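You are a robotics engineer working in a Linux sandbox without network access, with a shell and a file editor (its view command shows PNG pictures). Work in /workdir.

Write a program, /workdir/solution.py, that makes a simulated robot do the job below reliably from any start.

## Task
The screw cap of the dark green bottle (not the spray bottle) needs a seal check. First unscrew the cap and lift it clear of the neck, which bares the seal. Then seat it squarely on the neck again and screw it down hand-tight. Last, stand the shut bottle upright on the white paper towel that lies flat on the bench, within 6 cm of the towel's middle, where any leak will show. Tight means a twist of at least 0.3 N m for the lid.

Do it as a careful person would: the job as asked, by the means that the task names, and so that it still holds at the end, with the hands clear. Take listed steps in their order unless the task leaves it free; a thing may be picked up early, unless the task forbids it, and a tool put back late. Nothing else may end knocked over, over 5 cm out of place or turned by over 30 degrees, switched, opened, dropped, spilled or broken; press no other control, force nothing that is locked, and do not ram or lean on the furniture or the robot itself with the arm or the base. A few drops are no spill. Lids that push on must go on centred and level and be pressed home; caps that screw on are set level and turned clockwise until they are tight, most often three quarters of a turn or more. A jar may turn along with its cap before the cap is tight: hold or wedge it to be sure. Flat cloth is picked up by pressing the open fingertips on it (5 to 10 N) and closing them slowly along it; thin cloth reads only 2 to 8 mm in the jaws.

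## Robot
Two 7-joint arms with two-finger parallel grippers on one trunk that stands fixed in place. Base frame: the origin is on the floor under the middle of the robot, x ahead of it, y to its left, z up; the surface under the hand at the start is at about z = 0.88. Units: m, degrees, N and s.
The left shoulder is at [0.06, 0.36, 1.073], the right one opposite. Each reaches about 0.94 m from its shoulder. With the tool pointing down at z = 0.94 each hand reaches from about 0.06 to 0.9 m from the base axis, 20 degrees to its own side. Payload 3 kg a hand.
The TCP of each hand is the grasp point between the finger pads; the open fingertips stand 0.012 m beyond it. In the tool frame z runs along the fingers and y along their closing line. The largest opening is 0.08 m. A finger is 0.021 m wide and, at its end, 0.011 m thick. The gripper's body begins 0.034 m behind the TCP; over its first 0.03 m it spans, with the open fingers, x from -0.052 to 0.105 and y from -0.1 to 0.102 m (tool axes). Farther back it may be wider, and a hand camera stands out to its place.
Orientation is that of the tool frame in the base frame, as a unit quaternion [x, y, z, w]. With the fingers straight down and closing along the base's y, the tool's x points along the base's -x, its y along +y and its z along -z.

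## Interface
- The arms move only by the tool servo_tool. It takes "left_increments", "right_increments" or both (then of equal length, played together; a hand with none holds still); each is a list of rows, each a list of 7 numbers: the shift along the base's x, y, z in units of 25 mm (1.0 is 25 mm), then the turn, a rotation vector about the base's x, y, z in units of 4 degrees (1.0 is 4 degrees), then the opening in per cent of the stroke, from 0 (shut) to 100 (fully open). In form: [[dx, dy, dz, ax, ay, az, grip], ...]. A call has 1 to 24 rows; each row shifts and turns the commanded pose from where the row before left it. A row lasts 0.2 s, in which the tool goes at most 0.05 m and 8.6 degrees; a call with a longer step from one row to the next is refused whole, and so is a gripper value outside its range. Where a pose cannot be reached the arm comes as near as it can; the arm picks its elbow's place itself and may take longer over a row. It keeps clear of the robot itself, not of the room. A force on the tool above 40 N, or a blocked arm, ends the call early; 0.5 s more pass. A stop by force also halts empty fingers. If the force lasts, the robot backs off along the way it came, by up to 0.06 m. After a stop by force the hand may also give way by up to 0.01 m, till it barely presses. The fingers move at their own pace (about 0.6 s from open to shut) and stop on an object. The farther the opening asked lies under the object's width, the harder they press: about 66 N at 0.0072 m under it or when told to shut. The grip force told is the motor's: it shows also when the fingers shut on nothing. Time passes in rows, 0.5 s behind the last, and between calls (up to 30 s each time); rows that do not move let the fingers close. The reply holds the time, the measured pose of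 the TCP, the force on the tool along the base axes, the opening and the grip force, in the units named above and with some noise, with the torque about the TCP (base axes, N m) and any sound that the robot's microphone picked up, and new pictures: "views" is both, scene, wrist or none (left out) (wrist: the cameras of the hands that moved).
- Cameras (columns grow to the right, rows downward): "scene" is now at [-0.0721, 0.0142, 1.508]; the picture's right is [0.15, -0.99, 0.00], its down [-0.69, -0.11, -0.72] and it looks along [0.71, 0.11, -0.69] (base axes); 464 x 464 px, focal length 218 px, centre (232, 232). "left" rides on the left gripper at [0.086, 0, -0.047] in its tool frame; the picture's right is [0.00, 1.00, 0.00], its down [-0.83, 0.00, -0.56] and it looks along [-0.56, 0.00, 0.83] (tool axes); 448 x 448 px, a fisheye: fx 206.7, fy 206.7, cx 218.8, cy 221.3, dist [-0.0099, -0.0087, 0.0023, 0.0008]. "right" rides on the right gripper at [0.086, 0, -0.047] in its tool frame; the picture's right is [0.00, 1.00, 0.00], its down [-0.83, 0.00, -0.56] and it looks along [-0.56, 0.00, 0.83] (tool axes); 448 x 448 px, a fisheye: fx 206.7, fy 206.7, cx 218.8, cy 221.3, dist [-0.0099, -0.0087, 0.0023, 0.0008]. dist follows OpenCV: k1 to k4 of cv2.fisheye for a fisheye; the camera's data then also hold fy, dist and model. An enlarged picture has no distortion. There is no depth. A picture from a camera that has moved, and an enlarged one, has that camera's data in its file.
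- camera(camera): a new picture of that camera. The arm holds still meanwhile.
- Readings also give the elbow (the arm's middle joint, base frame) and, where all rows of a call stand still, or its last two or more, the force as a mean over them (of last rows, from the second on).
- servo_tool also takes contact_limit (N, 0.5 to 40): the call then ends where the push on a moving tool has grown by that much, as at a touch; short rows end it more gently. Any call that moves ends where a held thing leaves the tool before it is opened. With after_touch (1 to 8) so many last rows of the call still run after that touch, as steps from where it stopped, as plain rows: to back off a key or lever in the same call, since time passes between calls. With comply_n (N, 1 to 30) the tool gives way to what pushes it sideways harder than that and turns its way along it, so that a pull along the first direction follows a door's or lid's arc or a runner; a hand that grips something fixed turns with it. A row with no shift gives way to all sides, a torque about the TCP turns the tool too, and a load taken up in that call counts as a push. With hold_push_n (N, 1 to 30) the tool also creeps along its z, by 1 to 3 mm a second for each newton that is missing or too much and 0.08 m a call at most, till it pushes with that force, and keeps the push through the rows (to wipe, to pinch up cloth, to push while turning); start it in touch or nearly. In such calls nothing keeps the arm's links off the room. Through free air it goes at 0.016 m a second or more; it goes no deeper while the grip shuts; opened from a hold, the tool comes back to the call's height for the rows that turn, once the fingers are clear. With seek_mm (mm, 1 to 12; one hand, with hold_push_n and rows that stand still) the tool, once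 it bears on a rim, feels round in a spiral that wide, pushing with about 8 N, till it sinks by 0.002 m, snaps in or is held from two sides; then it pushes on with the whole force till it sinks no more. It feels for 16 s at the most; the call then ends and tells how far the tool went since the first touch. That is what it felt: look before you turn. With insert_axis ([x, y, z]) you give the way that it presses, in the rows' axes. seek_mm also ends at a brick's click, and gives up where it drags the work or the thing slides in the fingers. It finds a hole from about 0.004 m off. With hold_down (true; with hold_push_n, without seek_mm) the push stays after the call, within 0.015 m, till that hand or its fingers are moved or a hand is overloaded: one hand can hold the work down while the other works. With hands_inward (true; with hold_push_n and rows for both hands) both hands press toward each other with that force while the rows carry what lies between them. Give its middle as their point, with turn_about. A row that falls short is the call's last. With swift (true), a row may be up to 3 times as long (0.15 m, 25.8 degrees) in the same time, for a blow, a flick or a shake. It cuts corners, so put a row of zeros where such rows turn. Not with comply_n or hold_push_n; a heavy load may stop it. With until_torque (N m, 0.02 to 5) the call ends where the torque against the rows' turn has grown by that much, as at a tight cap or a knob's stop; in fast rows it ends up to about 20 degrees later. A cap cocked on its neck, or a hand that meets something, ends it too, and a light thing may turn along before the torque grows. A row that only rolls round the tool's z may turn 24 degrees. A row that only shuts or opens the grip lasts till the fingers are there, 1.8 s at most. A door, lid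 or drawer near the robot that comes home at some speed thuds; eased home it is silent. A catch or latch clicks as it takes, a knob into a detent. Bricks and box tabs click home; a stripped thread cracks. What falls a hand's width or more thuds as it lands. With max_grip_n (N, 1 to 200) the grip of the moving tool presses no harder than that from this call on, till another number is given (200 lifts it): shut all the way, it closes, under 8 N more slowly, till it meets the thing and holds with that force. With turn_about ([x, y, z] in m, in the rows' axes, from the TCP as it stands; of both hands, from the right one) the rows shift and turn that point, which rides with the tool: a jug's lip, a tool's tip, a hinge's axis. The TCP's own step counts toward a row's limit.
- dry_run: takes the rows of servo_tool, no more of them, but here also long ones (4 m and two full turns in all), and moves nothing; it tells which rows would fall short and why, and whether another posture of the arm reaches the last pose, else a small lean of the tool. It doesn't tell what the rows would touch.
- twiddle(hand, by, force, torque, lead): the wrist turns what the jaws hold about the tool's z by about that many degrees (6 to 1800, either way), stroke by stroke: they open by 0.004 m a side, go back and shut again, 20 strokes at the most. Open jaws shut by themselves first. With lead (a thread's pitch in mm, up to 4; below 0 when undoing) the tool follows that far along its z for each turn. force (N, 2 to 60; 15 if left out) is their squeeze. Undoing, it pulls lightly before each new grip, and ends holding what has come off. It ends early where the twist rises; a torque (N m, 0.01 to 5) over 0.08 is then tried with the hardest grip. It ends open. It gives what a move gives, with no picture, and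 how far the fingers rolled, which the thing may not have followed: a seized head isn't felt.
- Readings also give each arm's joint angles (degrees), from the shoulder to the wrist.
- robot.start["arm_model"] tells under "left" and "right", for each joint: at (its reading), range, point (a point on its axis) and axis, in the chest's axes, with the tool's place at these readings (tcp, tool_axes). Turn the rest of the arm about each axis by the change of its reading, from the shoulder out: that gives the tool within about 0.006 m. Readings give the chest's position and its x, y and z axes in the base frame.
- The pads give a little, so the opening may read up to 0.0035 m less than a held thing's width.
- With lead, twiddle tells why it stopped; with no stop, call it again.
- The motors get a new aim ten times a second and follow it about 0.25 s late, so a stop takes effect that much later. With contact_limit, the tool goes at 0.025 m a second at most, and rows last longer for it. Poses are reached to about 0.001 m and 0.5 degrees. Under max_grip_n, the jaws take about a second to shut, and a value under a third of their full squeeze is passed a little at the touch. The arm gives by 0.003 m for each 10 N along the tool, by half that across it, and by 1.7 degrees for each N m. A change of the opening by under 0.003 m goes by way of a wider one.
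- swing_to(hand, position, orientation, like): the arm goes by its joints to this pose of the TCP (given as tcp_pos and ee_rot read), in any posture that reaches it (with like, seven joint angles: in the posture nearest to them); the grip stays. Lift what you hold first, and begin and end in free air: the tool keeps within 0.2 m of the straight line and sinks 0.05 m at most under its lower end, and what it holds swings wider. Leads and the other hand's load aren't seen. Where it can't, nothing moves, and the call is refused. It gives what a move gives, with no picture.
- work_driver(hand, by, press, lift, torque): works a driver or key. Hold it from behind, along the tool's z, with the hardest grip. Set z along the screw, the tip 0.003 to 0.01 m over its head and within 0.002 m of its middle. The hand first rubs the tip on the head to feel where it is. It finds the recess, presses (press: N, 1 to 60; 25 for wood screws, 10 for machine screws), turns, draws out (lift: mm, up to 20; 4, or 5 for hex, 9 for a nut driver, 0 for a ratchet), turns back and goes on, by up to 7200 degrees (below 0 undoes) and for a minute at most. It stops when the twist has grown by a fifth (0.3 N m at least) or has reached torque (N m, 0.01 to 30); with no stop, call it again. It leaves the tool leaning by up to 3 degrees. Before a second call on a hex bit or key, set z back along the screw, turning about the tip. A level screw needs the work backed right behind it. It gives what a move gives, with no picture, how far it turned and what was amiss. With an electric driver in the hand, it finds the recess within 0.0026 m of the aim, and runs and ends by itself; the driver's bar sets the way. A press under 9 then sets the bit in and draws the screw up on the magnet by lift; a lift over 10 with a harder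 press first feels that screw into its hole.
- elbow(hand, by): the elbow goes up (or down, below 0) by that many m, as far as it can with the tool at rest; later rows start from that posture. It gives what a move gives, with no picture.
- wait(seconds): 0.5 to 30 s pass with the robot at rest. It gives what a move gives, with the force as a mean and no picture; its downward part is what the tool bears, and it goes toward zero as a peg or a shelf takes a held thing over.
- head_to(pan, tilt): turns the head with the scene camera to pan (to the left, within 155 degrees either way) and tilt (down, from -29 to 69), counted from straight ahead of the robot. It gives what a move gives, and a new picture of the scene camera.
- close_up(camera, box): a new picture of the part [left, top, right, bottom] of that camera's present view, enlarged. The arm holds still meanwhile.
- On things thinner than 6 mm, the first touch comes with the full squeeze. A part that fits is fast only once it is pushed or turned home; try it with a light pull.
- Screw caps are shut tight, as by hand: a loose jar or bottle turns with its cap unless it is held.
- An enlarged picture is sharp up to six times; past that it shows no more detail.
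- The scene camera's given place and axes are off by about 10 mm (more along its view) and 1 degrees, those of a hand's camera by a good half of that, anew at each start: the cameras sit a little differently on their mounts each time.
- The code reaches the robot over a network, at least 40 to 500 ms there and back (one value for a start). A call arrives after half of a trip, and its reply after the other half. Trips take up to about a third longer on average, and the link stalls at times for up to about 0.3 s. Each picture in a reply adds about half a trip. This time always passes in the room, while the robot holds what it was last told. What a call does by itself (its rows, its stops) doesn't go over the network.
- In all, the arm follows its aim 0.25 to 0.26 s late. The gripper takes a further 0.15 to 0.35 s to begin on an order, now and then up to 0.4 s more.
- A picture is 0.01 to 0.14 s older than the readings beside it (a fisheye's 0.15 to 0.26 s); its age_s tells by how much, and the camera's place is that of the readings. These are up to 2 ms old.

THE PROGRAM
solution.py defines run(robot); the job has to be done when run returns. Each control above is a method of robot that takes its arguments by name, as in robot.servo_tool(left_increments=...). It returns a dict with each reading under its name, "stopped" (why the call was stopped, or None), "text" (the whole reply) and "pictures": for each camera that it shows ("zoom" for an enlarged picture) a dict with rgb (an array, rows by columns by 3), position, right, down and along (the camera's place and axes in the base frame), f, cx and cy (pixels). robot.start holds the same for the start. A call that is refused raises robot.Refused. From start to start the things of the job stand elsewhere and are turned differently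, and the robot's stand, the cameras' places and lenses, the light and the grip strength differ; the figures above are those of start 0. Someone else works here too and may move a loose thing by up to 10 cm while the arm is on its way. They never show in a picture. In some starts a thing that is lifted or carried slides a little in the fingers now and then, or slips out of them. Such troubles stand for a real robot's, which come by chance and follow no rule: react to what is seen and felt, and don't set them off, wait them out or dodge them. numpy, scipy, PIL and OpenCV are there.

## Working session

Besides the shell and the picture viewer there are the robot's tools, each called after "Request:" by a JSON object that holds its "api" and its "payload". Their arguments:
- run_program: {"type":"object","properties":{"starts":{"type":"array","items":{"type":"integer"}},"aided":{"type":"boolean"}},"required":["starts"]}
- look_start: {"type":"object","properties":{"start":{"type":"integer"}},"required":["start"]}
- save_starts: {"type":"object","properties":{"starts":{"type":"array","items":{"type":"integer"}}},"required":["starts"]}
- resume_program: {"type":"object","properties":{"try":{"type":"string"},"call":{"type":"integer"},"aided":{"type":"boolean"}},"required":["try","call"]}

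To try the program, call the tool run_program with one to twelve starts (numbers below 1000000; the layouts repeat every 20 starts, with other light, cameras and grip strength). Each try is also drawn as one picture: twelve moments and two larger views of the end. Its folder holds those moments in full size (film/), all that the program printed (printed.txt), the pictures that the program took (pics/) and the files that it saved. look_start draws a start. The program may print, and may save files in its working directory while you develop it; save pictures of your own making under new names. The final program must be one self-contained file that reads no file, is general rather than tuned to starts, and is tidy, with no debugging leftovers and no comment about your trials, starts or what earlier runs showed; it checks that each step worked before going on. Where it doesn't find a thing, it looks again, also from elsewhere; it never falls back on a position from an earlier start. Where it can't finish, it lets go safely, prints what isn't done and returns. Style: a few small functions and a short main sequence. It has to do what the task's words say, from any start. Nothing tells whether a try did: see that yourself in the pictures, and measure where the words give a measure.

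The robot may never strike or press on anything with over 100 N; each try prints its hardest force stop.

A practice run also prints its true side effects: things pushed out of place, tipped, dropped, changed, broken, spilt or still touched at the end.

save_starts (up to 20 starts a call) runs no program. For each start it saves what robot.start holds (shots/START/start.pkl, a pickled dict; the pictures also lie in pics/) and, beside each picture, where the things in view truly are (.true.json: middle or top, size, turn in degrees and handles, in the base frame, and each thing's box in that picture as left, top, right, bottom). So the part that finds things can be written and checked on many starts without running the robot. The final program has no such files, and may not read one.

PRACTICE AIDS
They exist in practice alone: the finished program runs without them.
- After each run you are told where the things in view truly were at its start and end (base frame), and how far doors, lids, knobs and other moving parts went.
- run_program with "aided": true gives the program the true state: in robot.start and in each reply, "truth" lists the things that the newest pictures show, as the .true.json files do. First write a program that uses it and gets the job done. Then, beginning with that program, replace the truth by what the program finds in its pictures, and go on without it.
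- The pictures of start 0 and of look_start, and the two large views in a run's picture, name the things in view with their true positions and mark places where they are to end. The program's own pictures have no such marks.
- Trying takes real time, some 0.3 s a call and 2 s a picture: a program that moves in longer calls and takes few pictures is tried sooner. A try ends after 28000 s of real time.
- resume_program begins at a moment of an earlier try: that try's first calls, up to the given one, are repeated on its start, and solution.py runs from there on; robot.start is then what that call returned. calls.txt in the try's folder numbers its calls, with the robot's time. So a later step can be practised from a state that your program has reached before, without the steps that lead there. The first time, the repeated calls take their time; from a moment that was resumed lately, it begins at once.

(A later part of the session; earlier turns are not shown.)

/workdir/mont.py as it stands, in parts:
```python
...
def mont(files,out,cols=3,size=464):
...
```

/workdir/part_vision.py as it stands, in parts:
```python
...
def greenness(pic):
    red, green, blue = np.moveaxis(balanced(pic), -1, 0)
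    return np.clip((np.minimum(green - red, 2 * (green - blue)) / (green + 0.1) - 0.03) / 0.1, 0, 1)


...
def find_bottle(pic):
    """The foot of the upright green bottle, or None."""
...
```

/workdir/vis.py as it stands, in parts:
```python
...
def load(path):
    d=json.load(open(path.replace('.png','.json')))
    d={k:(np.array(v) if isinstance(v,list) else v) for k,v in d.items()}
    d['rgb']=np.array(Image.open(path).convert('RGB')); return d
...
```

```bash
cd /workdir && cat part_vision.py
```

```text
import cv2
import numpy as np
from scipy.optimize import least_squares
from scipy.spatial.transform import Rotation

BENCH = 0.88
SEARCH = np.array([[0.20, -0.60], [0.92, 0.60]])   # corners of the part of the bench searched
TOWEL_SIZE = (0.23, 0.205)
# Outline of the bottle's green top part: heights over its foot and the radii there.
HEIGHTS = np.linspace(0.085, 0.186, 51)
RADII = np.interp(HEIGHTS, [0.115, 0.122, 0.130, 0.150, 0.161, 0.168, 0.170],
                  [0.032, 0.031, 0.0277, 0.017, 0.0125, 0.013, 0.0148])


def axes(pic):
    return np.array([pic["right"], pic["down"], pic["along"]])


def bend(pic, angle):
    """Distance from the picture's centre, in focal lengths, of a ray at this angle to the axis."""
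    if pic.get("model") != "fisheye":
        return np.tan(np.minimum(angle, 1.5))
    return angle * np.polyval([*pic["dist"][::-1], 1], angle ** 2)


def project(pic, points):
    x, y, z = np.moveaxis((points - pic["position"]) @ axes(pic).T, -1, 0)
    side = np.hypot(x, y) + 1e-9
    scale = pic["f"] * bend(pic, np.arctan2(side, z)) / side
    return pic["cx"] + scale * x, pic["cy"] + scale * y


def rays(pic, cols, rows):
    x, y = (cols - pic["cx"]) / pic["f"], (rows - pic["cy"]) / pic["f"]
    side, angles = np.hypot(x, y) + 1e-9, np.linspace(0, 1.5, 600)
    angle = np.interp(side, bend(pic, angles), angles)
    return np.stack([x, y, side / np.tan(angle)], -1) @ axes(pic)


def at_height(pic, ray, z):
    """Where falling rays cross the level z."""
    return pic["position"][:2] + ray[..., :2] * ((z - pic["position"][2]) / np.minimum(ray[..., 2], -0.01))[..., None]


def balanced(pic):
    """The picture scaled so that its whitest things read 1 in each colour."""
    rgb = cv2.GaussianBlur(pic["rgb"].astype(np.float32), (0, 0), 0.6)
    pale = rgb.min(-1)
    return rgb / np.maximum(np.median(rgb[pale >= np.percentile(pale, 95)], axis=0), 1)


def greenness(pic):
    red, green, blue = np.moveaxis(balanced(pic), -1, 0)
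    return np.clip((np.minimum(green - red, 2 * (green - blue)) / (green + 0.1) - 0.03) / 0.1, 0, 1)


def fit_bottle(pic, green, box, guess):
    """Fits the upright bottle's outline to the green in a box; gives its foot and the overlap."""
    left, top, width, height = box
    pad, stride = 3 + max(width, height) // 5, 1 + max(width, height) // 70
    rows, cols = np.mgrid[max(top - pad, 0):min(top + height + pad, green.shape[0]):stride,
                          max(left - pad, 0):min(left + width + pad, green.shape[1]):stride].reshape(2, -1)
    ray, seen = rays(pic, cols, rows)[:, None], green[rows, cols]
    soft = stride * np.linalg.norm(guess + [0, 0, 0.14] - pic["position"]) / pic["f"]

    def gaps(foot):
        return np.linalg.norm(at_height(pic, ray, foot[2] + HEIGHTS) - foot[:2], axis=-1) - RADII

    def outline(foot):
        return 0.5 - 0.5 * np.tanh(gaps(foot).min(1) / soft)

    foot = least_squares(lambda foot: np.r_[outline(foot) - seen, (foot[2] - BENCH) / 0.01],
                         guess, x_scale=0.002, max_nfev=20).x
    # The upright wall mirrors the bench, so the last word goes to the shoulder and the cap.
    upper = HEIGHTS[gaps(foot).argmin(1)] > 0.112
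    foot = least_squares(lambda foot: np.r_[(outline(foot) - seen)[upper], (foot[2] - BENCH) / 0.01],
                         foot, x_scale=0.002, max_nfev=20).x
    drawn = outline(foot)
    return foot, np.minimum(drawn, seen).sum() / np.maximum(drawn, seen).sum()


def find_bottle(pic):
    """The foot of the upright green bottle, or None."""
    green = greenness(pic)
    _, _, boxes, middles = cv2.connectedComponentsWithStats((green > 0.5).astype(np.uint8))
    fits = []
    for box, middle in zip(boxes[1:], middles[1:]):
        spot = at_height(pic, rays(pic, *middle), BENCH + 0.125)
        area = box[4] * (np.linalg.norm([*spot, BENCH + 0.125] - pic["position"]) / pic["f"]) ** 2
        if 0.002 < area < 0.014 and np.all((SEARCH[0] < spot) & (spot < SEARCH[1])):
            fits.append(fit_bottle(pic, green, box[:4], np.r_[spot, BENCH]))
    find_bottle.fits=fits
    fits = [(overlap, foot) for foot, overlap in fits if overlap > 0.65 and abs(foot[2] - BENCH) < 0.05]
    return max(fits, key=lambda fit: fit[0])[1] if fits else None


def find_towel(pic, cell=0.005):
    """The middle of the white sheet of the towel's size on the bench, or None."""
    rgb = balanced(pic)
    pale = rgb.min(-1)
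    white = np.clip((pale / (rgb.max(-1) + 1e-3) - 0.74) / 0.1, 0, 1) * np.clip((pale - 0.35) / 0.15, 0, 1)
    x, y = np.mgrid[SEARCH[0, 0]:SEARCH[1, 0] + 0.18:cell, SEARCH[0, 1]:SEARCH[1, 1]:cell]
    cols, rows = project(pic, np.stack([x, y, np.full_like(x, BENCH + 0.005)], -1))
    plan = cv2.remap(white.astype(np.float32), cols.astype(np.float32), rows.astype(np.float32), cv2.INTER_LINEAR)
    u, v = np.mgrid[-40:41, -40:41] * cell
    best = (0, None)
    for turn in np.radians(np.arange(0, 180, 7.5)):
        outside = np.maximum(abs(u * np.cos(turn) + v * np.sin(turn)) - TOWEL_SIZE[0] / 2,
                             abs(v * np.cos(turn) - u * np.sin(turn)) - TOWEL_SIZE[1] / 2)
        sheet, border = outside < 0, (outside > 0.005) & (outside < 0.035)
        score = cv2.filter2D(plan, -1, sheet / sheet.sum() - border / border.sum(), borderType=cv2.BORDER_CONSTANT)
        if score.max() > best[0]:
            best = score.max(), np.array([x.flat[score.argmax()], y.flat[score.argmax()], BENCH])
    find_towel.score=best[0]; find_towel.plan=plan
    return best[1] if best[0] > 0.6 else None
```

```bash
cd /workdir && cat part_motion.py && cat part_dev.py && cat lg
```

```text
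UP = np.array([0.0, 0.0, 1.0])
SHOULDER = {"left": np.array([0.06, 0.36]), "right": np.array([0.06, -0.36])}
CAP_GRIP = 0.180
BODY_GRIP = 0.075
PITCH = 0.004


class Failed(Exception):
    pass


class Arm:
    def __init__(self, robot, state, side):
        self.robot, self.state, self.side = robot, state, side
        self.grip = 100
        self.offset = np.zeros(3)

    def read(self, name):
        return np.array(self.state[f"{self.side}_{name}"])

    pos = property(lambda self: self.read("tcp_pos"))
    rot = property(lambda self: Rotation.from_quat(self.read("ee_rot")))
    wrist = property(lambda self: self.read("joint angles")[6])

    def step(self, shift=(0, 0, 0), turn=(0, 0, 0), grip=None, speed=0.15, spin=40, rest=2, **options):
        shift, turn = np.array(shift, float), np.array(turn, float)
        self.grip = self.grip if grip is None else grip
        count = int(np.ceil(5 * max(np.linalg.norm(shift) / speed, np.linalg.norm(turn) / spin, 1e-3)))
        rows = [[*(shift / count / 0.025).tolist(), *(turn / count / 4).tolist(), self.grip]] * count
        rows += [[0] * 6 + [self.grip]] * rest
        for first in range(0, len(rows), 24):
            self.state.update(self.robot.servo_tool(**{self.side + "_increments": rows[first:first + 24]}, **options))
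            if self.state["stopped"]:
                return self.state["stopped"]

    def go(self, pos, rot=None, **options):
        turn = np.zeros(3) if rot is None else (rot * self.rot.inv()).as_rotvec(degrees=True)
        return self.step(pos - self.pos, turn, **options)

    def roll_to(self, angle):
        self.step(turn=UP * (angle - self.wrist) * (1 if self.side == "left" else -1), spin=100)

    def picture(self):
        self.state.update(self.robot.camera(camera=self.side))
        pic = dict(self.state["pictures"][self.side])
        pic["position"] = pic["position"] + self.rot.apply(self.offset)
        return pic


def level(heading):
    ahead = np.array([np.cos(np.radians(heading)), np.sin(np.radians(heading)), 0])
    return Rotation.from_matrix(np.c_[UP, np.cross(ahead, UP), ahead])


def downward(heading):
    return Rotation.from_euler("z", heading, degrees=True) * Rotation.from_quat([0, 1, 0, 0])


def bearing(side, pos):
    x, y = pos[:2] - SHOULDER[side]
    return np.degrees(np.arctan2(y, x))


def plumb(arm):
    """The arm's orientation with its lean taken out."""
    return Rotation.align_vectors([-UP], [arm.rot.apply(UP)])[0] * arm.rot


def apart(a, b):
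    return np.inf if a is None or b is None else np.linalg.norm(a[:2] - b[:2])


def park(arm):
    arm.go(np.r_[arm.pos[:2], max(arm.pos[2], 1.22)])
    if arm.rot.apply(UP)[2] < -0.9:
        arm.roll_to(0)
    arm.go(np.array([0.45, 1.2 * SHOULDER[arm.side][1], 1.25]), downward(0), grip=100, speed=0.2)


def survey(left, right, find, name):
    for pan, tilt in ((0, 40), (-20, 45), (20, 45)):
        found = find(left.robot.head_to(pan=pan, tilt=tilt)["pictures"]["scene"])
        if found is not None:
            return found
        park(right)
    raise Failed(f"the {name} is nowhere to be seen")


def hover(arm, foot):
    """Centres the downward hand over the bottle; gives the bottle's foot, or None if it is lost."""
    for _ in range(4):
        arm.go(np.r_[foot[:2], BENCH + 0.26], plumb(arm))
        foot = find_bottle(arm.picture())
        if foot is None or apart(foot, arm.pos) < 0.008:
            return foot


def sight_bottle(arm, foot):
    """Finds the bottle and the camera's error from three sides."""
    arm.offset = np.zeros(3)
    arm.go(np.r_[foot[:2], arm.pos[2]], plumb(arm))
    foot = hover(arm, foot)
    terms, seen = [], []
    for angle in (-135, -15, 105):
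        if foot is None:
            return None
        arm.roll_to(angle)
        foot = find_bottle(arm.picture())
        terms.append(np.c_[np.eye(3), -arm.rot.as_matrix()[:, :2]])
        seen.append(foot)
    if foot is None:
        return None
    terms, seen = np.concatenate(terms), np.concatenate(seen)
    answer = np.linalg.lstsq(terms, seen)[0]
    miss = (terms @ answer - seen).reshape(3, 3)
    print("sight", answer.round(4), miss.round(4).tolist())
    if abs(miss[:, :2]).max() < 0.003:
        arm.offset = np.r_[answer[3:], answer[2] - BENCH]
        return np.r_[answer[:2], BENCH]


def step_aside(arm, spot):
    arm.go(np.array([spot[0] - 0.08, spot[1] - 0.17, 1.21]), plumb(arm))


def fetch(arm, foot, spot):
    arm.go(np.r_[foot[:2], BENCH + 0.21], plumb(arm))
    arm.go(np.r_[foot[:2], BENCH + CAP_GRIP], plumb(arm), contact_limit=6)
    arm.step(grip=0)
    arm.step(UP * 0.015, speed=0.05) or arm.go(np.r_[spot[:2], arm.pos[2]], speed=0.08) or arm.step(-UP * 0.02, contact_limit=4)
    arm.picture()
    arm.step(grip=100)
    arm.step(UP * 0.08)
    arm.picture()


def clasp(left, right, foot):
    step_aside(right, foot)
    heading = min(bearing("left", foot) - 30, -65 if foot[0] > 0.5 else -78)
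    rot = level(heading)
    ahead = rot.apply(UP)
    left.go(foot - 0.09 * ahead + UP * 0.28, rot)
    seen = find_bottle(left.picture()); print("left sees", seen)
    if apart(seen, foot) > 0.03:
        return False
    left.go(foot - 0.09 * ahead + UP * BODY_GRIP, rot)
    seen = hover(right, foot); print("right sees", seen)
    if apart(seen, foot) < 0.02:
        foot = seen
        left.go(foot - 0.06 * ahead + UP * BODY_GRIP, rot)
        left.go(foot + UP * BODY_GRIP, rot, contact_limit=5)
        seen = find_bottle(right.picture()); print("right sees", seen)
        if apart(seen, left.pos) < 0.004:
            left.step(grip=0)
            if 0.056 < left.read("opening") < 0.067:
                return True
            left.step(grip=100)
        left.step(-0.09 * ahead, speed=0.06)
    step_aside(right, foot)
    return False


def hold_bottle(left, right, towel):
    for _ in range(6):
        park(left)
        foot = survey(left, right, find_bottle, "green bottle"); print("scene", foot)
        arm = right if apart(foot, SHOULDER["right"]) < 0.70 else left
        if arm is left:
            park(right)
        foot = sight_bottle(arm, foot)
        if foot is not None:
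            spot = np.clip(foot, [0.41, -0.15, 0], [min(towel[0] - 0.23, 0.54), 0.15, 2])
            if arm is right and apart(foot, spot) < 0.04:
                if clasp(left, right, foot):
                    return
            else:
                fetch(arm, foot, spot)
        step_aside(right, np.array([0.5, -0.1]))
    raise Failed("no hold on the bottle")


def grip_cap(arm, cap, angle):
    """Shuts the fingers on the cap with the wrist wound to this angle."""
    arm.step(grip=55, rest=0)
    arm.roll_to(angle)
    arm.go(cap, plumb(arm))
    arm.step(grip=0)
    if not 0.025 < arm.read("opening") < 0.033:
        raise Failed("the cap is not between the fingers")


def unscrew(left, right):
    right.roll_to(105)
    foot = hover(right, left.pos); print("over", foot)
    if apart(foot, left.pos) > 0.01:
        raise Failed("the cap is not where the hand holds the bottle")
    cap = np.r_[foot[:2], BENCH + CAP_GRIP]
    right.go(cap + UP * 0.03, plumb(right), grip=60)
    if right.go(cap, plumb(right), contact_limit=6):
        raise Failed("something is in the way of the cap")
    for _ in range(4):
        grip_cap(right, cap, 105)
        right.step(UP * PITCH * 30 / 360, UP * 30, spin=25, rest=0)
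        right.step(UP * PITCH * 275 / 360, UP * 275, spin=70, views="wrist")
        if not right.step(UP * 0.012, contact_limit=8, views="wrist"):
            return cap
    raise Failed("the cap does not come off")


def screw_down(right, cap):
    turned = 0
    for _ in range(3):
        grip_cap(right, cap + UP * 0.002, -200)
        while right.wrist < 85:
            if right.step(turn=-UP * min(95 - right.wrist, 150), spin=40, rest=0, hold_push_n=4, until_torque=0.2):
                while right.wrist < 112 and right.read("ft_torque")[2] < 0.5:
                    right.step(turn=-UP * 4, spin=10, rest=3)
                break
        turned += right.wrist + 200
        if right.read("ft_torque")[2] >= 0.5:
            print("turned", turned)
            return True


def run(robot):
    state = dict(robot.start)
    left, right = Arm(robot, state, "left"), Arm(robot, state, "right")
    park(left)
    towel = survey(left, right, find_towel, "towel"); print("towel", towel)
    hold_bottle(left, right, towel)
    cap = unscrew(left, right)
    neck = right.pos
    right.step(UP * 0.035, speed=0.05, views="wrist")
    right.go(neck, speed=0.05, views="wrist")
    if right.read("opening") < 0.02:
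        left.picture(); robot.camera(camera="scene")
        return
    right.step(-UP * 0.018, contact_limit=3)
    right.step(rest=5, hold_push_n=5, seek_mm=7, views="wrist")
    cap[:2] = right.pos[:2]
    screw_down(right, cap)
    right.step(grip=55)
    right.step(UP * 0.08)
    print("over", find_bottle(right.picture()))
    right.roll_to(0)
    step_aside(right, towel)
    towel = find_towel(right.picture()); print("towel", towel)
    left.step(grip=100)
    left.step(UP * 0.028, speed=0.05)
    left.step(grip=0)
    left.step(UP * 0.03, speed=0.05, views="wrist")
    left.go(towel + UP * (BODY_GRIP + 0.058), level(-55), speed=0.1, views="wrist")
    right.picture()
    left.step(-UP * 0.04, contact_limit=4)
    left.step(grip=100)
    left.step(-0.07 * left.rot.apply(UP), speed=0.06)
    left.step(UP * 0.17)
    pic = right.picture()
    print("end", find_bottle(pic), find_towel(pic), find_bottle(left.picture()))


_run = run
class _Log:
    def __init__(s, robot):
        s._r = robot; s.start = robot.start; s.Refused = robot.Refused; s.n = 0
    def __getattr__(s, name):
        def call(**k):
            r = getattr(s._r, name)(**k); s.n += 1
            f = lambda v, d=0, m=1: "[" + " ".join("%.*f" % (d, e * m) for e in v) + "]"
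            line = "#%d %.0fs %s" % (s.n, r.get("time_s", -1), name[:6])
            for h in ("left", "right"):
                if h + "_increments" in k or k.get("hand") == h:
                    line += " %s p%s F%s T%s o%.1f/%.0f q%s" % (h[0].upper(), f(r[h + "_tcp_pos"], 1, 1000), f(r[h + "_force"], 1), f(r[h + "_ft_torque"], 2), r[h + "_opening"] * 1000, r[h + "_grip_force"], f(r[h + "_joint angles"]))
            line += " " + " ".join("%s=%s" % (a, b) for a, b in k.items() if not a.endswith("increments"))
            extra = [l for l in r["text"].split("\n") if not l.startswith(("left_", "right_", "chest", "head", "time_s")) and "joints allow" not in l and "truth" not in l and name == "servo_tool"]
            if extra: line += " >> " + " | ".join(extra).replace("the force on the tool changed by as much as was asked; the commanded pose now lies on the row's line, as far along as the tool got", "touch")
            for t in r.get("truth") or []:
                if r.get("pictures") and t["name"] in ("green cleaner bottle", "lid"):
                    line += " TRUE %s%s y%s t%s" % (t["name"][:3], f(t["centre"], 0, 1000), t.get("yaw"), t.get("tilt"))
            print(line)
            return r
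        return call
def run(robot):
    np.set_printoptions(precision=4, suppress=True, linewidth=200)
    import contextlib
    with open("log.txt", "w", buffering=1) as f, contextlib.redirect_stdout(f):
        _run(_Log(robot))
#!/bin/bash
# lg run from to
awk -v a=$2 -v b=$3 '/^#/{n=substr($1,2)+0} n>=a&&n<=b' runs/$1/log.txt | sed -E 's/ q\[([^ ]* ){6}([^]]*)\]/ w\2/; s/ -1s camera camera=/ cam /; s/servo_ //; s/TRUE //g; s/views=wrist //; s/contact_limit/cl/; s/hold_push_n/hp/; s/until_torque/ut/; s/ \((right|left) hand\)//; s/the torque grew by the amount asked[^|]*/torque/' | cut -c1-${4:-200}
```

```bash
cd /workdir && ./lg 011_start13 0 70; echo ------; ./lg 011_start14 0 70
```

```text
#1 1s L p[554.1 79.8 1230.7] F[0.1 -0.5 0.1] T[0.02 0.02 0.01] o79.7/0 w30 
#2 3s L p[553.9 79.6 1230.7] F[0.1 -0.2 0.1] T[0.00 -0.01 -0.05] o79.7/0 w-0 
#3 6s L p[450.3 431.4 1249.6] F[0.1 0.7 -0.4] T[0.03 0.02 0.00] o79.7/0 w-4 
#4 7s head_t pan=0 tilt=40 gre[614 -279 971] y1.0 t0 lid[614 -279 1058] y0.0 t0
towel [0.795 0.005 0.88 ]
#5 8s L p[450.4 431.2 1249.6] F[0.6 0.4 -0.3] T[0.00 0.01 0.00] o79.7/0 w-4 
#6 9s L p[450.4 431.4 1249.7] F[0.7 0.4 0.0] T[0.03 0.00 -0.01] o79.7/0 w-0 
#7 10s L p[449.5 432.4 1249.9] F[0.1 0.2 0.9] T[-0.02 -0.02 -0.03] o79.7/0 w-4 
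#8 11s head_t pan=0 tilt=40 gre[614 -279 971] y1.0 t0 lid[614 -279 1058] y0.0 t0
scene [ 0.6099 -0.2583  0.8755]
#9 16s R p[610.7 -259.2 1296.5] F[0.3 -0.4 0.4] T[-0.01 0.02 -0.02] o80.3/0 w11 
#10 19s R p[608.2 -256.8 1139.8] F[0.1 0.2 0.3] T[0.01 -0.01 0.00] o80.3/0 w11 
#11 cam right gre[614 -279 971] y1.0 t0 lid[614 -279 1058] y0.0 t0
#12 21s R p[621.2 -285.8 1140.3] F[0.2 -0.7 -0.7] T[-0.01 -0.01 -0.01] o80.3/0 w8 
#13 cam right gre[614 -279 971] y1.0 t0 lid[614 -279 1058] y0.0 t0
#14 25s R p[621.5 -286.8 1140.4] F[0.4 0.5 -0.4] T[0.02 -0.01 0.02] o80.3/0 w-135 
#15 cam right gre[614 -279 971] y1.0 t0 lid[614 -279 1058] y0.0 t0
#16 28s R p[419.3 -270.3 1209.8] F[-0.9 -0.4 0.0] T[0.02 0.01 -0.02] o80.3/0 w-132 
#17 29s L p[449.3 432.1 1250.0] F[-0.4 -0.2 0.1] T[-0.02 0.01 0.01] o79.7/0 w-4 
#18 30s L p[449.3 432.1 1250.0] F[-0.3 -0.5 -0.6] T[0.00 -0.01 0.01] o79.7/0 w-0 
#19 32s L p[450.4 432.1 1249.6] F[-0.1 -0.6 0.3] T[0.03 0.00 0.00] o79.7/0 w-5 
#20 33s head_t pan=0 tilt=40 gre[614 -279 971] y1.0 t0 lid[614 -279 1058] y0.0 t0
scene [ 0.6102 -0.2584  0.8753]
#21 37s R p[609.7 -257.8 1209.4] F[-0.6 0.4 0.3] T[0.00 -0.02 -0.01] o80.3/0 w-132 
#22 39s R p[609.4 -259.0 1140.4] F[0.4 0.1 -0.5] T[0.00 -0.01 -0.01] o80.3/0 w-132 
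#23 cam right gre[614 -279 971] y1.0 t0 lid[614 -279 1058] y0.0 t0
#24 41s R p[612.8 -271.3 1140.6] F[-0.4 0.2 0.6] T[0.00 -0.01 0.01] o80.3/0 w-133 
#25 cam right gre[614 -279 971] y1.0 t0 lid[614 -279 1058] y0.0 t0
#26 44s R p[420.6 -269.9 1207.4] F[1.2 -0.3 -0.9] T[0.00 -0.02 -0.02] o80.3/0 w-133 
#27 45s L p[450.4 432.1 1249.7] F[-0.5 0.7 0.0] T[0.04 0.00 -0.02] o79.7/0 w-5 
#28 46s L p[450.7 432.4 1249.2] F[0.3 0.4 0.6] T[0.01 0.00 -0.01] o79.7/0 w-0 
#29 47s L p[450.2 431.9 1251.0] F[0.1 0.0 0.7] T[0.00 -0.02 0.03] o79.7/0 w-4 
#30 48s head_t pan=0 tilt=40 gre[614 -279 971] y1.0 t0 lid[614 -279 1058] y0.0 t0
scene [ 0.6101 -0.2583  0.8754]
#31 53s R p[611.3 -258.8 1209.6] F[0.0 -0.6 -0.3] T[0.00 0.00 -0.01] o80.3/0 w-132 
#32 54s R p[609.0 -257.7 1139.3] F[0.2 0.4 -0.2] T[0.03 0.00 0.00] o80.3/0 w-132 
#33 cam right gre[614 -279 971] y1.0 t0 lid[614 -279 1058] y0.0 t0
#34 57s R p[613.1 -273.2 1140.3] F[0.2 -0.5 0.6] T[-0.02 -0.04 -0.01] o80.3/0 w-134 
#35 cam right gre[614 -279 971] y1.0 t0 lid[614 -279 1058] y0.0 t0
#36 60s R p[419.7 -267.0 1210.4] F[0.4 0.6 -0.5] T[0.00 -0.03 0.01] o80.3/0 w-132 
#37 61s L p[450.2 431.8 1251.0] F[0.2 0.0 0.7] T[0.04 0.00 0.02] o79.7/0 w-4 
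#38 62s L p[450.2 432.2 1251.1] F[0.0 0.1 -0.2] T[-0.02 -0.01 0.02] o79.7/0 w-1 
#39 63s L p[449.6 432.5 1250.3] F[0.1 -0.2 0.4] T[-0.04 0.02 0.03] o79.7/0 w-4 
#40 64s head_t pan=0 tilt=40 gre[614 -279 971] y1.0 t0 lid[614 -279 1058] y0.0 t0
scene [ 0.6102 -0.2584  0.8752]
#41 69s R p[610.6 -259.9 1209.8] F[0.7 -0.1 -0.3] T[-0.01 -0.03 0.02] o80.3/0 w-132 
#42 71s R p[609.5 -258.5 1140.6] F[0.4 0.2 -0.5] T[0.00 -0.01 -0.04] o80.3/0 w-132 
#43 cam right gre[614 -279 971] y1.0 t0 lid[614 -279 1058] y0.0 t0
#44 73s R p[420.6 -272.4 1209.4] F[-0.8 -0.4 0.0] T[0.02 0.01 0.01] o80.3/0 w-133 
#45 74s L p[449.7 432.5 1250.3] F[0.5 0.0 -0.3] T[0.00 -0.01 0.01] o79.7/0 w-4 
#46 76s L p[449.7 432.5 1250.3] F[0.4 -0.7 -0.2] T[-0.01 0.00 -0.01] o79.7/0 w-0 
#47 77s L p[449.8 431.5 1250.4] F[0.6 0.8 0.0] T[-0.01 0.01 -0.01] o79.7/0 w-4 
#48 78s head_t pan=0 tilt=40 gre[614 -279 971] y1.0 t0 lid[614 -279 1058] y0.0 t0
scene [ 0.6101 -0.2583  0.8753]
#49 83s R p[609.9 -254.6 1210.1] F[0.7 -0.2 -0.7] T[0.02 -0.03 0.01] o80.3/0 w-132 
#50 84s R p[609.9 -260.3 1139.6] F[0.6 0.1 -0.2] T[0.00 -0.01 -0.05] o80.3/0 w-132 
#51 cam right gre[614 -279 971] y1.0 t0 lid[614 -279 1058] y0.0 t0
#52 87s R p[611.3 -270.2 1140.5] F[0.5 -0.3 -0.1] T[0.01 0.00 -0.01] o80.3/0 w-133 
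#53 cam right gre[614 -279 971] y1.0 t0 lid[614 -279 1058] y0.0 t0
#54 90s R p[418.6 -271.2 1210.6] F[0.4 -0.7 -0.3] T[0.00 0.02 0.00] o80.3/0 w-133 
#55 91s L p[449.8 431.6 1250.4] F[-0.4 -0.6 0.1] T[0.00 0.01 -0.01] o79.7/0 w-4 
#56 92s L p[449.9 431.7 1249.4] F[-0.8 -1.2 -0.9] T[0.01 -0.02 -0.03] o79.7/0 w-0 
#57 93s L p[449.7 431.8 1249.7] F[0.2 -0.3 0.4] T[-0.02 0.02 0.04] o79.7/0 w-4 
#58 94s head_t pan=0 tilt=40 gre[614 -279 971] y1.0 t0 lid[614 -279 1058] y0.0 t0
scene [ 0.6103 -0.2584  0.8753]
#59 99s R p[610.9 -257.8 1210.1] F[-0.1 -0.7 0.5] T[-0.02 -0.04 0.01] o80.3/0 w-132 
#60 101s R p[611.0 -258.2 1139.0] F[0.4 0.6 -0.1] T[-0.01 0.02 0.01] o80.3/0 w-132 
#61 cam right gre[614 -279 971] y1.0 t0 lid[614 -279 1058] y0.0 t0
#62 103s R p[420.0 -270.7 1208.8] F[0.6 1.0 0.3] T[0.00 0.03 0.02] o80.3/0 w-133 
------
#1 1s L p[600.8 189.5 1289.1] F[-0.1 0.4 0.6] T[0.01 0.01 0.00] o80.0/0 w18 
#2 2s L p[600.8 189.4 1289.1] F[-0.3 0.6 -0.5] T[0.02 0.01 0.01] o80.0/0 w0 
#3 5s L p[448.6 432.6 1251.1] F[-0.6 0.4 0.2] T[-0.03 -0.02 -0.01] o80.0/0 w-7 
#4 6s head_t pan=0 tilt=40 gre[599 -73 971] y89.0 t0 lid[599 -73 1058] y89.0 t0
towel [0.81 0.05 0.88]
#5 8s L p[448.8 432.4 1251.2] F[0.4 -0.5 -0.1] T[0.00 0.01 0.00] o80.0/0 w-7 
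#6 9s L p[449.1 432.2 1251.2] F[0.4 -0.6 -0.7] T[-0.01 -0.03 -0.02] o80.0/0 w-1 
#7 10s L p[450.9 432.2 1249.8] F[0.6 -0.6 -0.3] T[0.03 0.02 0.01] o80.0/0 w-6 
#8 12s head_t pan=0 tilt=40 gre[599 -73 971] y89.0 t0 lid[599 -73 1058] y89.0 t0
scene [ 0.6119 -0.0669  0.8799]
#9 16s R p[612.7 -67.4 1284.0] F[0.8 0.4 0.3] T[0.00 0.01 0.00] o80.1/0 w30 
#10 19s R p[610.6 -65.6 1140.5] F[-0.8 -0.4 0.1] T[0.01 -0.01 -0.01] o80.1/0 w30 
#11 cam right gre[599 -73 971] y89.0 t0 lid[599 -73 1058] y89.0 t0
#12 21s R p[600.2 -80.3 1139.8] F[-0.2 -0.1 -0.2] T[0.04 -0.04 0.02] o80.1/0 w29 
#13 cam right gre[599 -73 971] y89.0 t0 lid[599 -73 1058] y89.0 t0
#14 26s R p[599.9 -80.8 1139.8] F[0.8 -0.1 -0.1] T[-0.02 -0.04 0.01] o80.1/0 w-134 
#15 cam right gre[599 -73 971] y89.0 t0 lid[599 -73 1058] y89.0 t0
#16 29s R p[419.9 -268.5 1210.6] F[0.9 -0.4 0.3] T[0.01 0.01 0.02] o80.1/0 w-154 
#17 30s L p[450.9 431.8 1249.8] F[-0.1 -0.9 0.2] T[0.00 0.01 0.01] o80.0/0 w-6 
#18 32s L p[450.9 431.9 1248.9] F[0.1 0.4 0.6] T[0.04 0.00 0.00] o80.0/0 w-1 
#19 33s L p[450.5 431.4 1249.7] F[-0.5 -0.3 -0.1] T[0.02 0.02 0.00] o80.0/0 w-7 
#20 34s head_t pan=0 tilt=40 gre[599 -73 971] y89.0 t0 lid[599 -73 1058] y89.0 t0
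scene [ 0.6119 -0.067   0.8803]
#21 40s R p[611.5 -67.7 1209.7] F[0.4 -0.6 -0.1] T[0.00 -0.03 -0.01] o80.1/0 w-133 
#22 41s R p[613.1 -67.1 1140.4] F[0.5 -1.1 -0.3] T[0.01 -0.03 0.05] o80.1/0 w-133 
#23 cam right gre[599 -73 971] y89.0 t0 lid[599 -73 1058] y89.0 t0
#24 44s R p[593.5 -66.4 1140.0] F[0.2 -0.2 -0.2] T[-0.02 -0.02 0.00] o80.1/0 w-133 
#25 cam right gre[599 -73 971] y89.0 t0 lid[599 -73 1058] y89.0 t0
#26 48s R p[417.4 -269.6 1209.3] F[1.3 -0.4 -0.1] T[0.02 -0.02 0.00] o80.1/0 w-155 
#27 49s L p[450.8 431.5 1249.7] F[0.3 -0.7 0.3] T[-0.01 0.00 0.01] o80.0/0 w-7 
#28 50s L p[450.8 431.6 1249.7] F[0.3 0.0 -0.3] T[0.02 -0.03 0.02] o80.0/0 w-0 
#29 52s L p[449.1 431.8 1249.7] F[0.6 0.6 0.1] T[-0.02 0.02 0.00] o80.0/0 w-7 
#30 53s head_t pan=0 tilt=40 gre[599 -73 971] y89.0 t0 lid[599 -73 1058] y89.0 t0
scene [ 0.6118 -0.0669  0.8804]
#31 58s R p[611.7 -66.9 1210.4] F[-0.2 0.1 0.0] T[0.02 0.02 -0.01] o80.1/0 w-133 
#32 60s R p[613.8 -68.1 1138.4] F[-0.1 0.5 -0.8] T[-0.01 0.00 0.00] o80.1/0 w-133 
#33 cam right gre[599 -73 971] y89.0 t0 lid[599 -73 1058] y89.0 t0
#34 64s R p[592.7 -65.4 1140.5] F[0.4 0.8 0.7] T[0.00 0.02 0.04] o80.1/0 w-132 
#35 cam right gre[599 -73 971] y89.0 t0 lid[599 -73 1058] y89.0 t0
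#36 67s R p[421.4 -271.2 1209.0] F[-0.8 -0.7 -0.4] T[0.04 0.00 0.04] o80.1/0 w-155 
#37 68s L p[449.5 432.0 1249.8] F[-0.1 -0.5 0.0] T[0.02 0.02 0.00] o80.0/0 w-7 
#38 69s L p[449.5 432.5 1249.5] F[-1.0 0.1 -0.6] T[0.05 0.01 0.00] o80.0/0 w-1 
#39 70s L p[449.7 431.5 1249.7] F[-0.2 0.8 0.0] T[0.01 -0.01 -0.01] o80.0/0 w-7 
#40 72s head_t pan=0 tilt=40 gre[599 -73 971] y89.0 t0 lid[599 -73 1058] y89.0 t0
scene [ 0.6126 -0.0671  0.8802]
#41 77s R p[611.2 -66.4 1209.4] F[-0.4 -0.4 0.2] T[0.01 0.00 -0.02] o80.1/0 w-133 
#42 78s R p[612.8 -67.2 1140.7] F[-0.3 -0.7 -0.2] T[0.00 0.01 0.02] o80.1/0 w-133 
#43 cam right gre[599 -73 971] y89.0 t0 lid[599 -73 1058] y89.0 t0
#44 82s R p[592.4 -66.3 1140.2] F[-0.2 1.5 0.7] T[0.01 -0.01 0.02] o80.1/0 w-132 
#45 cam right gre[599 -73 971] y89.0 t0 lid[599 -73 1058] y89.0 t0
#46 85s R p[420.7 -270.4 1211.4] F[0.8 -0.6 0.3] T[-0.02 0.02 0.00] o80.1/0 w-155 
#47 87s L p[449.7 431.6 1249.8] F[0.1 1.5 0.0] T[-0.04 0.02 0.02] o80.0/0 w-7 
#48 88s L p[449.6 431.7 1249.8] F[-0.3 0.2 -0.1] T[-0.01 0.02 -0.02] o80.0/0 w-1 
#49 89s L p[450.6 432.0 1251.0] F[-0.5 0.3 0.1] T[-0.02 -0.03 -0.06] o80.0/0 w-7 
#50 90s head_t pan=0 tilt=40 gre[599 -73 971] y89.0 t0 lid[599 -73 1058] y89.0 t0
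scene [ 0.6123 -0.067   0.8802]
#51 96s R p[613.3 -67.4 1211.3] F[0.2 -1.0 -0.2] T[0.00 -0.01 0.01] o80.1/0 w-133 
#52 98s R p[611.0 -66.5 1138.7] F[-0.4 0.3 -0.7] T[0.00 -0.03 0.03] o80.1/0 w-133 
#53 cam right gre[599 -73 971] y89.0 t0 lid[599 -73 1058] y89.0 t0
#54 101s R p[421.3 -269.8 1208.1] F[0.0 0.0 0.5] T[0.00 -0.03 -0.02] o80.1/0 w-155 
#55 102s L p[450.2 432.4 1250.8] F[0.5 0.5 0.1] T[0.03 -0.01 0.01] o80.0/0 w-7 
#56 104s L p[450.2 432.3 1250.8] F[-0.1 -0.7 0.2] T[0.01 0.03 -0.01] o80.0/0 w-0 
#57 105s L p[450.3 431.9 1250.1] F[-0.8 -0.3 0.1] T[0.04 0.02 -0.01] o80.0/0 w-7 
#58 106s head_t pan=0 tilt=40 gre[599 -73 971] y89.0 t0 lid[599 -73 1058] y89.0 t0
scene [ 0.6124 -0.0671  0.8802]
#59 111s R p[611.1 -66.8 1210.1] F[-0.7 0.5 0.3] T[0.01 -0.04 0.00] o80.1/0 w-133 
#60 113s R p[611.9 -68.8 1138.1] F[-0.4 0.5 -0.1] T[-0.03 0.00 0.01] o80.1/0 w-133 
#61 cam right gre[599 -73 971] y89.0 t0 lid[599 -73 1058] y89.0 t0
#62 120s R p[590.4 -64.0 1140.9] F[0.0 -0.5 0.7] T[-0.05 -0.02 0.01] o80.1/0 w-132 
#63 cam right gre[599 -73 971] y89.0 t0 lid[599 -73 1058] y89.0 t0
#64 124s R p[423.5 -269.4 1211.3] F[0.6 -0.5 -0.1] T[0.02 0.02 -0.03] o80.1/0 w-155 
```

```bash
cd /workdir && ls runs/011_start13/pics | head -20; cat vis.py | head -40; cat mont.py
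```

```text
000_left.json
000_left.png
000_right.json
000_right.png
000_scene.json
000_scene.png
005_scene.json
005_scene.png
009_scene.json
009_scene.png
013_right.json
013_right.png
015_right.json
015_right.png
018_right.json
018_right.png
024_scene.json
024_scene.png
028_right.json
028_right.png
import json, numpy as np, cv2
from PIL import Image
def load(path):
    d=json.load(open(path.replace('.png','.json')))
    d={k:(np.array(v) if isinstance(v,list) else v) for k,v in d.items()}
    d['rgb']=np.array(Image.open(path).convert('RGB')); return d
def project(c,P):
    d=(np.asarray(P)-c['position'])@np.array([c['right'],c['down'],c['along']]).T
    x,y,z=d[...,0],d[...,1],d[...,2]
    if c.get('model')=='fisheye':
        r=np.hypot(x,y)+1e-12; t=np.arctan2(r,z); k=c['dist']
        s=t*(1+k[0]*t**2+k[1]*t**4+k[2]*t**6+k[3]*t**8)/r
    else: s=1/np.maximum(z,1e-6)
    return np.stack([c['cx']+c['f']*s*x,c['cy']+c.get('fy',c['f'])*s*y],-1)
import pickle
def shot(s):
    d=pickle.load(open(f'/workdir/shots/{s}/start.pkl','rb')); th={}
    for c in ('scene','left','right'):
        for t in json.load(open(f'/workdir/shots/{s}/pics/000_{c}.true.json'))['things']: th.setdefault(t['name'],t)
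    return d,th
import sys
from PIL import Image
def mont(files,out,cols=3,size=464):
    rows=(len(files)+cols-1)//cols
    im=Image.new('RGB',(size*min(cols,len(files)),size*rows))
    for i,f in enumerate(files):
        a=Image.open(f).convert('RGB') if isinstance(f,str) else Image.fromarray(f)
        k=size/max(a.size)
        if abs(k-1)>0.05: a=a.resize((int(a.size[0]*k),int(a.size[1]*k)),Image.LANCZOS)
        im.paste(a,((i%cols)*size,(i//cols)*size))
    im.save(out)
if __name__=='__main__':
    mont(sys.argv[4:],sys.argv[1],int(sys.argv[2]),int(sys.argv[3]))
```

```bash
cd /workdir && ls runs/011_start14/pics/*right.png | head -5; cat > t2.py <<'E'
import sys,glob; from vis import load; import part_vision as V, numpy as np
from mont import mont
ims=[]
for r in ('011_start13','011_start14'):
    fs=sorted(glob.glob(f'runs/{r}/pics/*right.png'))[2:4]
    for f in fs:
        p=load(f); print(f,V.find_bottle(p),V.find_bottle.fits)
        ims+= [p['rgb'], np.repeat((V.greenness(p)*255).astype(np.uint8)[...,None],3,-1)]
mont(ims,'m.png',4,400)
E
python t2.py
```

```text
runs/011_start14/pics/000_right.png
runs/011_start14/pics/013_right.png
runs/011_start14/pics/015_right.png
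runs/011_start14/pics/018_right.png
runs/011_start14/pics/028_right.png
runs/011_start13/pics/015_right.png [ 0.61769952 -0.28386017  0.86700484] [(array([ 0.61769952, -0.28386017,  0.86700484]), np.float64(0.9021702721705537))]
runs/011_start13/pics/018_right.png None []
runs/011_start14/pics/015_right.png [ 0.60010942 -0.07891458  0.87201216] [(array([ 0.60010942, -0.07891458,  0.87201216]), np.float64(0.8785574183929993))]
runs/011_start14/pics/018_right.png None []
```

View /workdir/m.png

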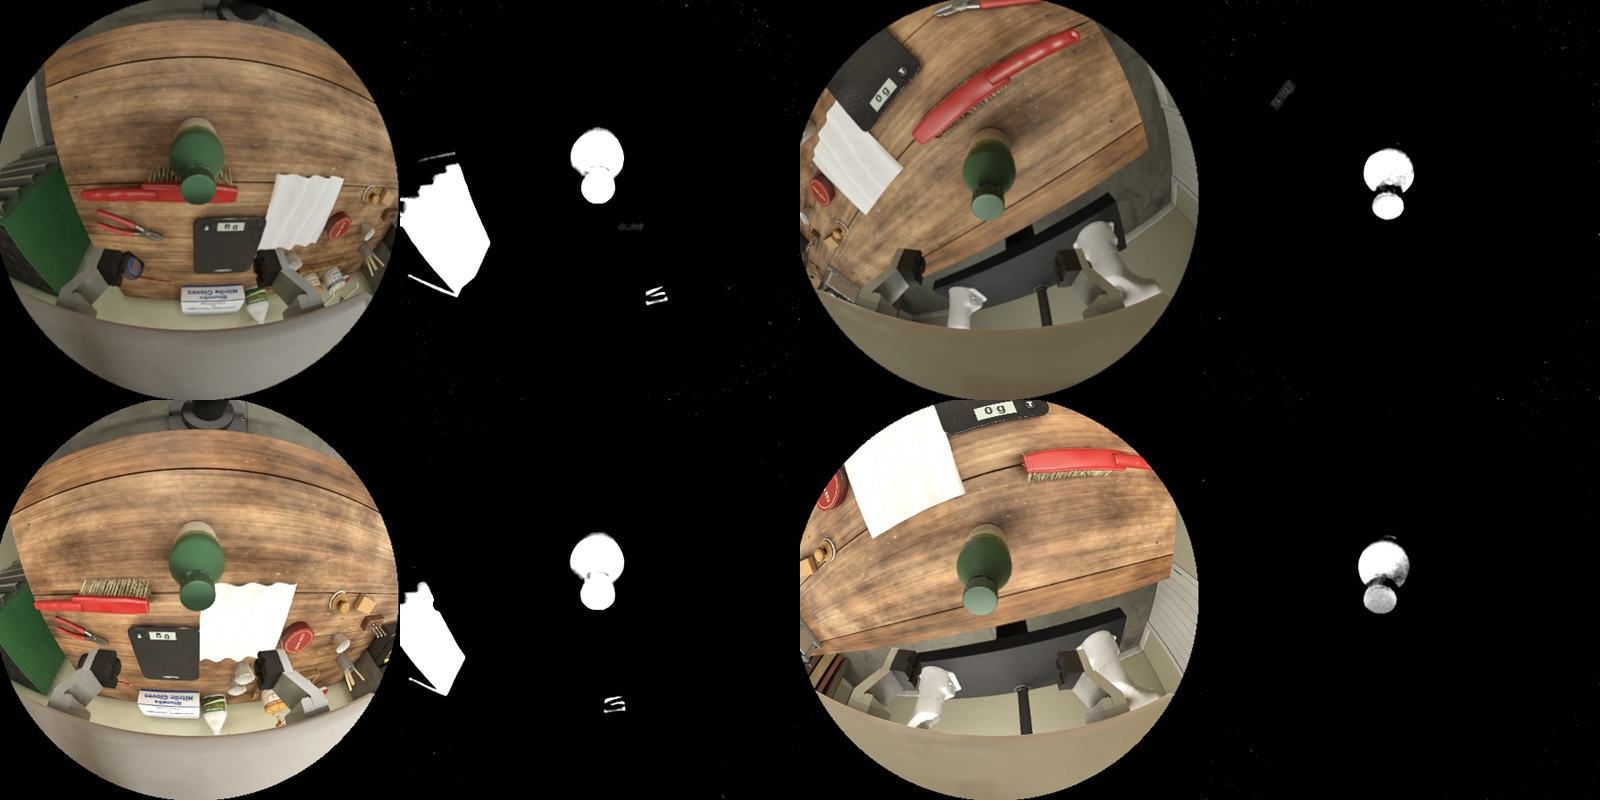

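```bash
cd /workdir && ls runs; ls runs/011_start5 runs/011_start5/pics | head -60; cat runs/011_start5/pics/013_right.json; cat test_vis.py
```

```text
002_start0
003_start0
004_start0
005_start0
007_start0
008_start1
008_start2
008_start3
008_start4
009_start2
010_start4
011_start10
011_start11
011_start12
011_start13
011_start14
011_start5
011_start6
011_start7
011_start8
011_start9
runs/011_start5:
calls.txt
film
film.png
log.txt
pics
printed.txt
solution.py

runs/011_start5/pics:
000_left.json
000_left.png
000_right.json
000_right.png
000_scene.json
000_scene.png
004_scene.json
004_scene.png
008_scene.json
008_scene.png
012_right.json
012_right.png
014_right.json
014_right.png
017_right.json
017_right.png
019_right.json
019_right.png
022_right.json
022_right.png
026_left.json
026_left.png
030_right.json
030_right.png
034_right.json
034_right.png
039_right.json
039_right.png
049_right.json
049_right.png
051_right.json
051_right.png
052_right.json
052_right.png
053_right.json
053_right.png
056_right.json
056_right.png
073_right.json
073_right.png
077_right.json
077_right.png
082_left.json
082_left.png
083_left.json
083_left.png
084_right.json
084_right.png
090_right.json
090_right.png
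from part_vision import *
from vis import shot
import time
np.set_printoptions(precision=1,suppress=True)
for s in range(40):
    d,th=shot(s); p=np.array(th['green cleaner bottle']['centre']); p[2]=0.88; t=np.array(th['paper towel']['centre'])
    line=f'{s:2d}'; t0=time.time()
    for cam in ('scene','left','right'):
        c=d['pictures'][cam]; f=find_bottle(c); w=find_towel(c)
        line+=' | '+(' '.join('%4.0f'%e for e in (f-p)*1000) if f is not None else '     none     ')+' %-10s'%','.join('%.2f'%o for _,o in find_bottle.fits)+' T'+(' '.join('%4.0f'%e for e in (w-t)[:2]*1000) if w is not None else '   none  ')+' %.2f'%find_towel.score
    print(line,'%.1fs'%(time.time()-t0))cat: runs/011_start5/pics/013_right.json: No such file or directory
```

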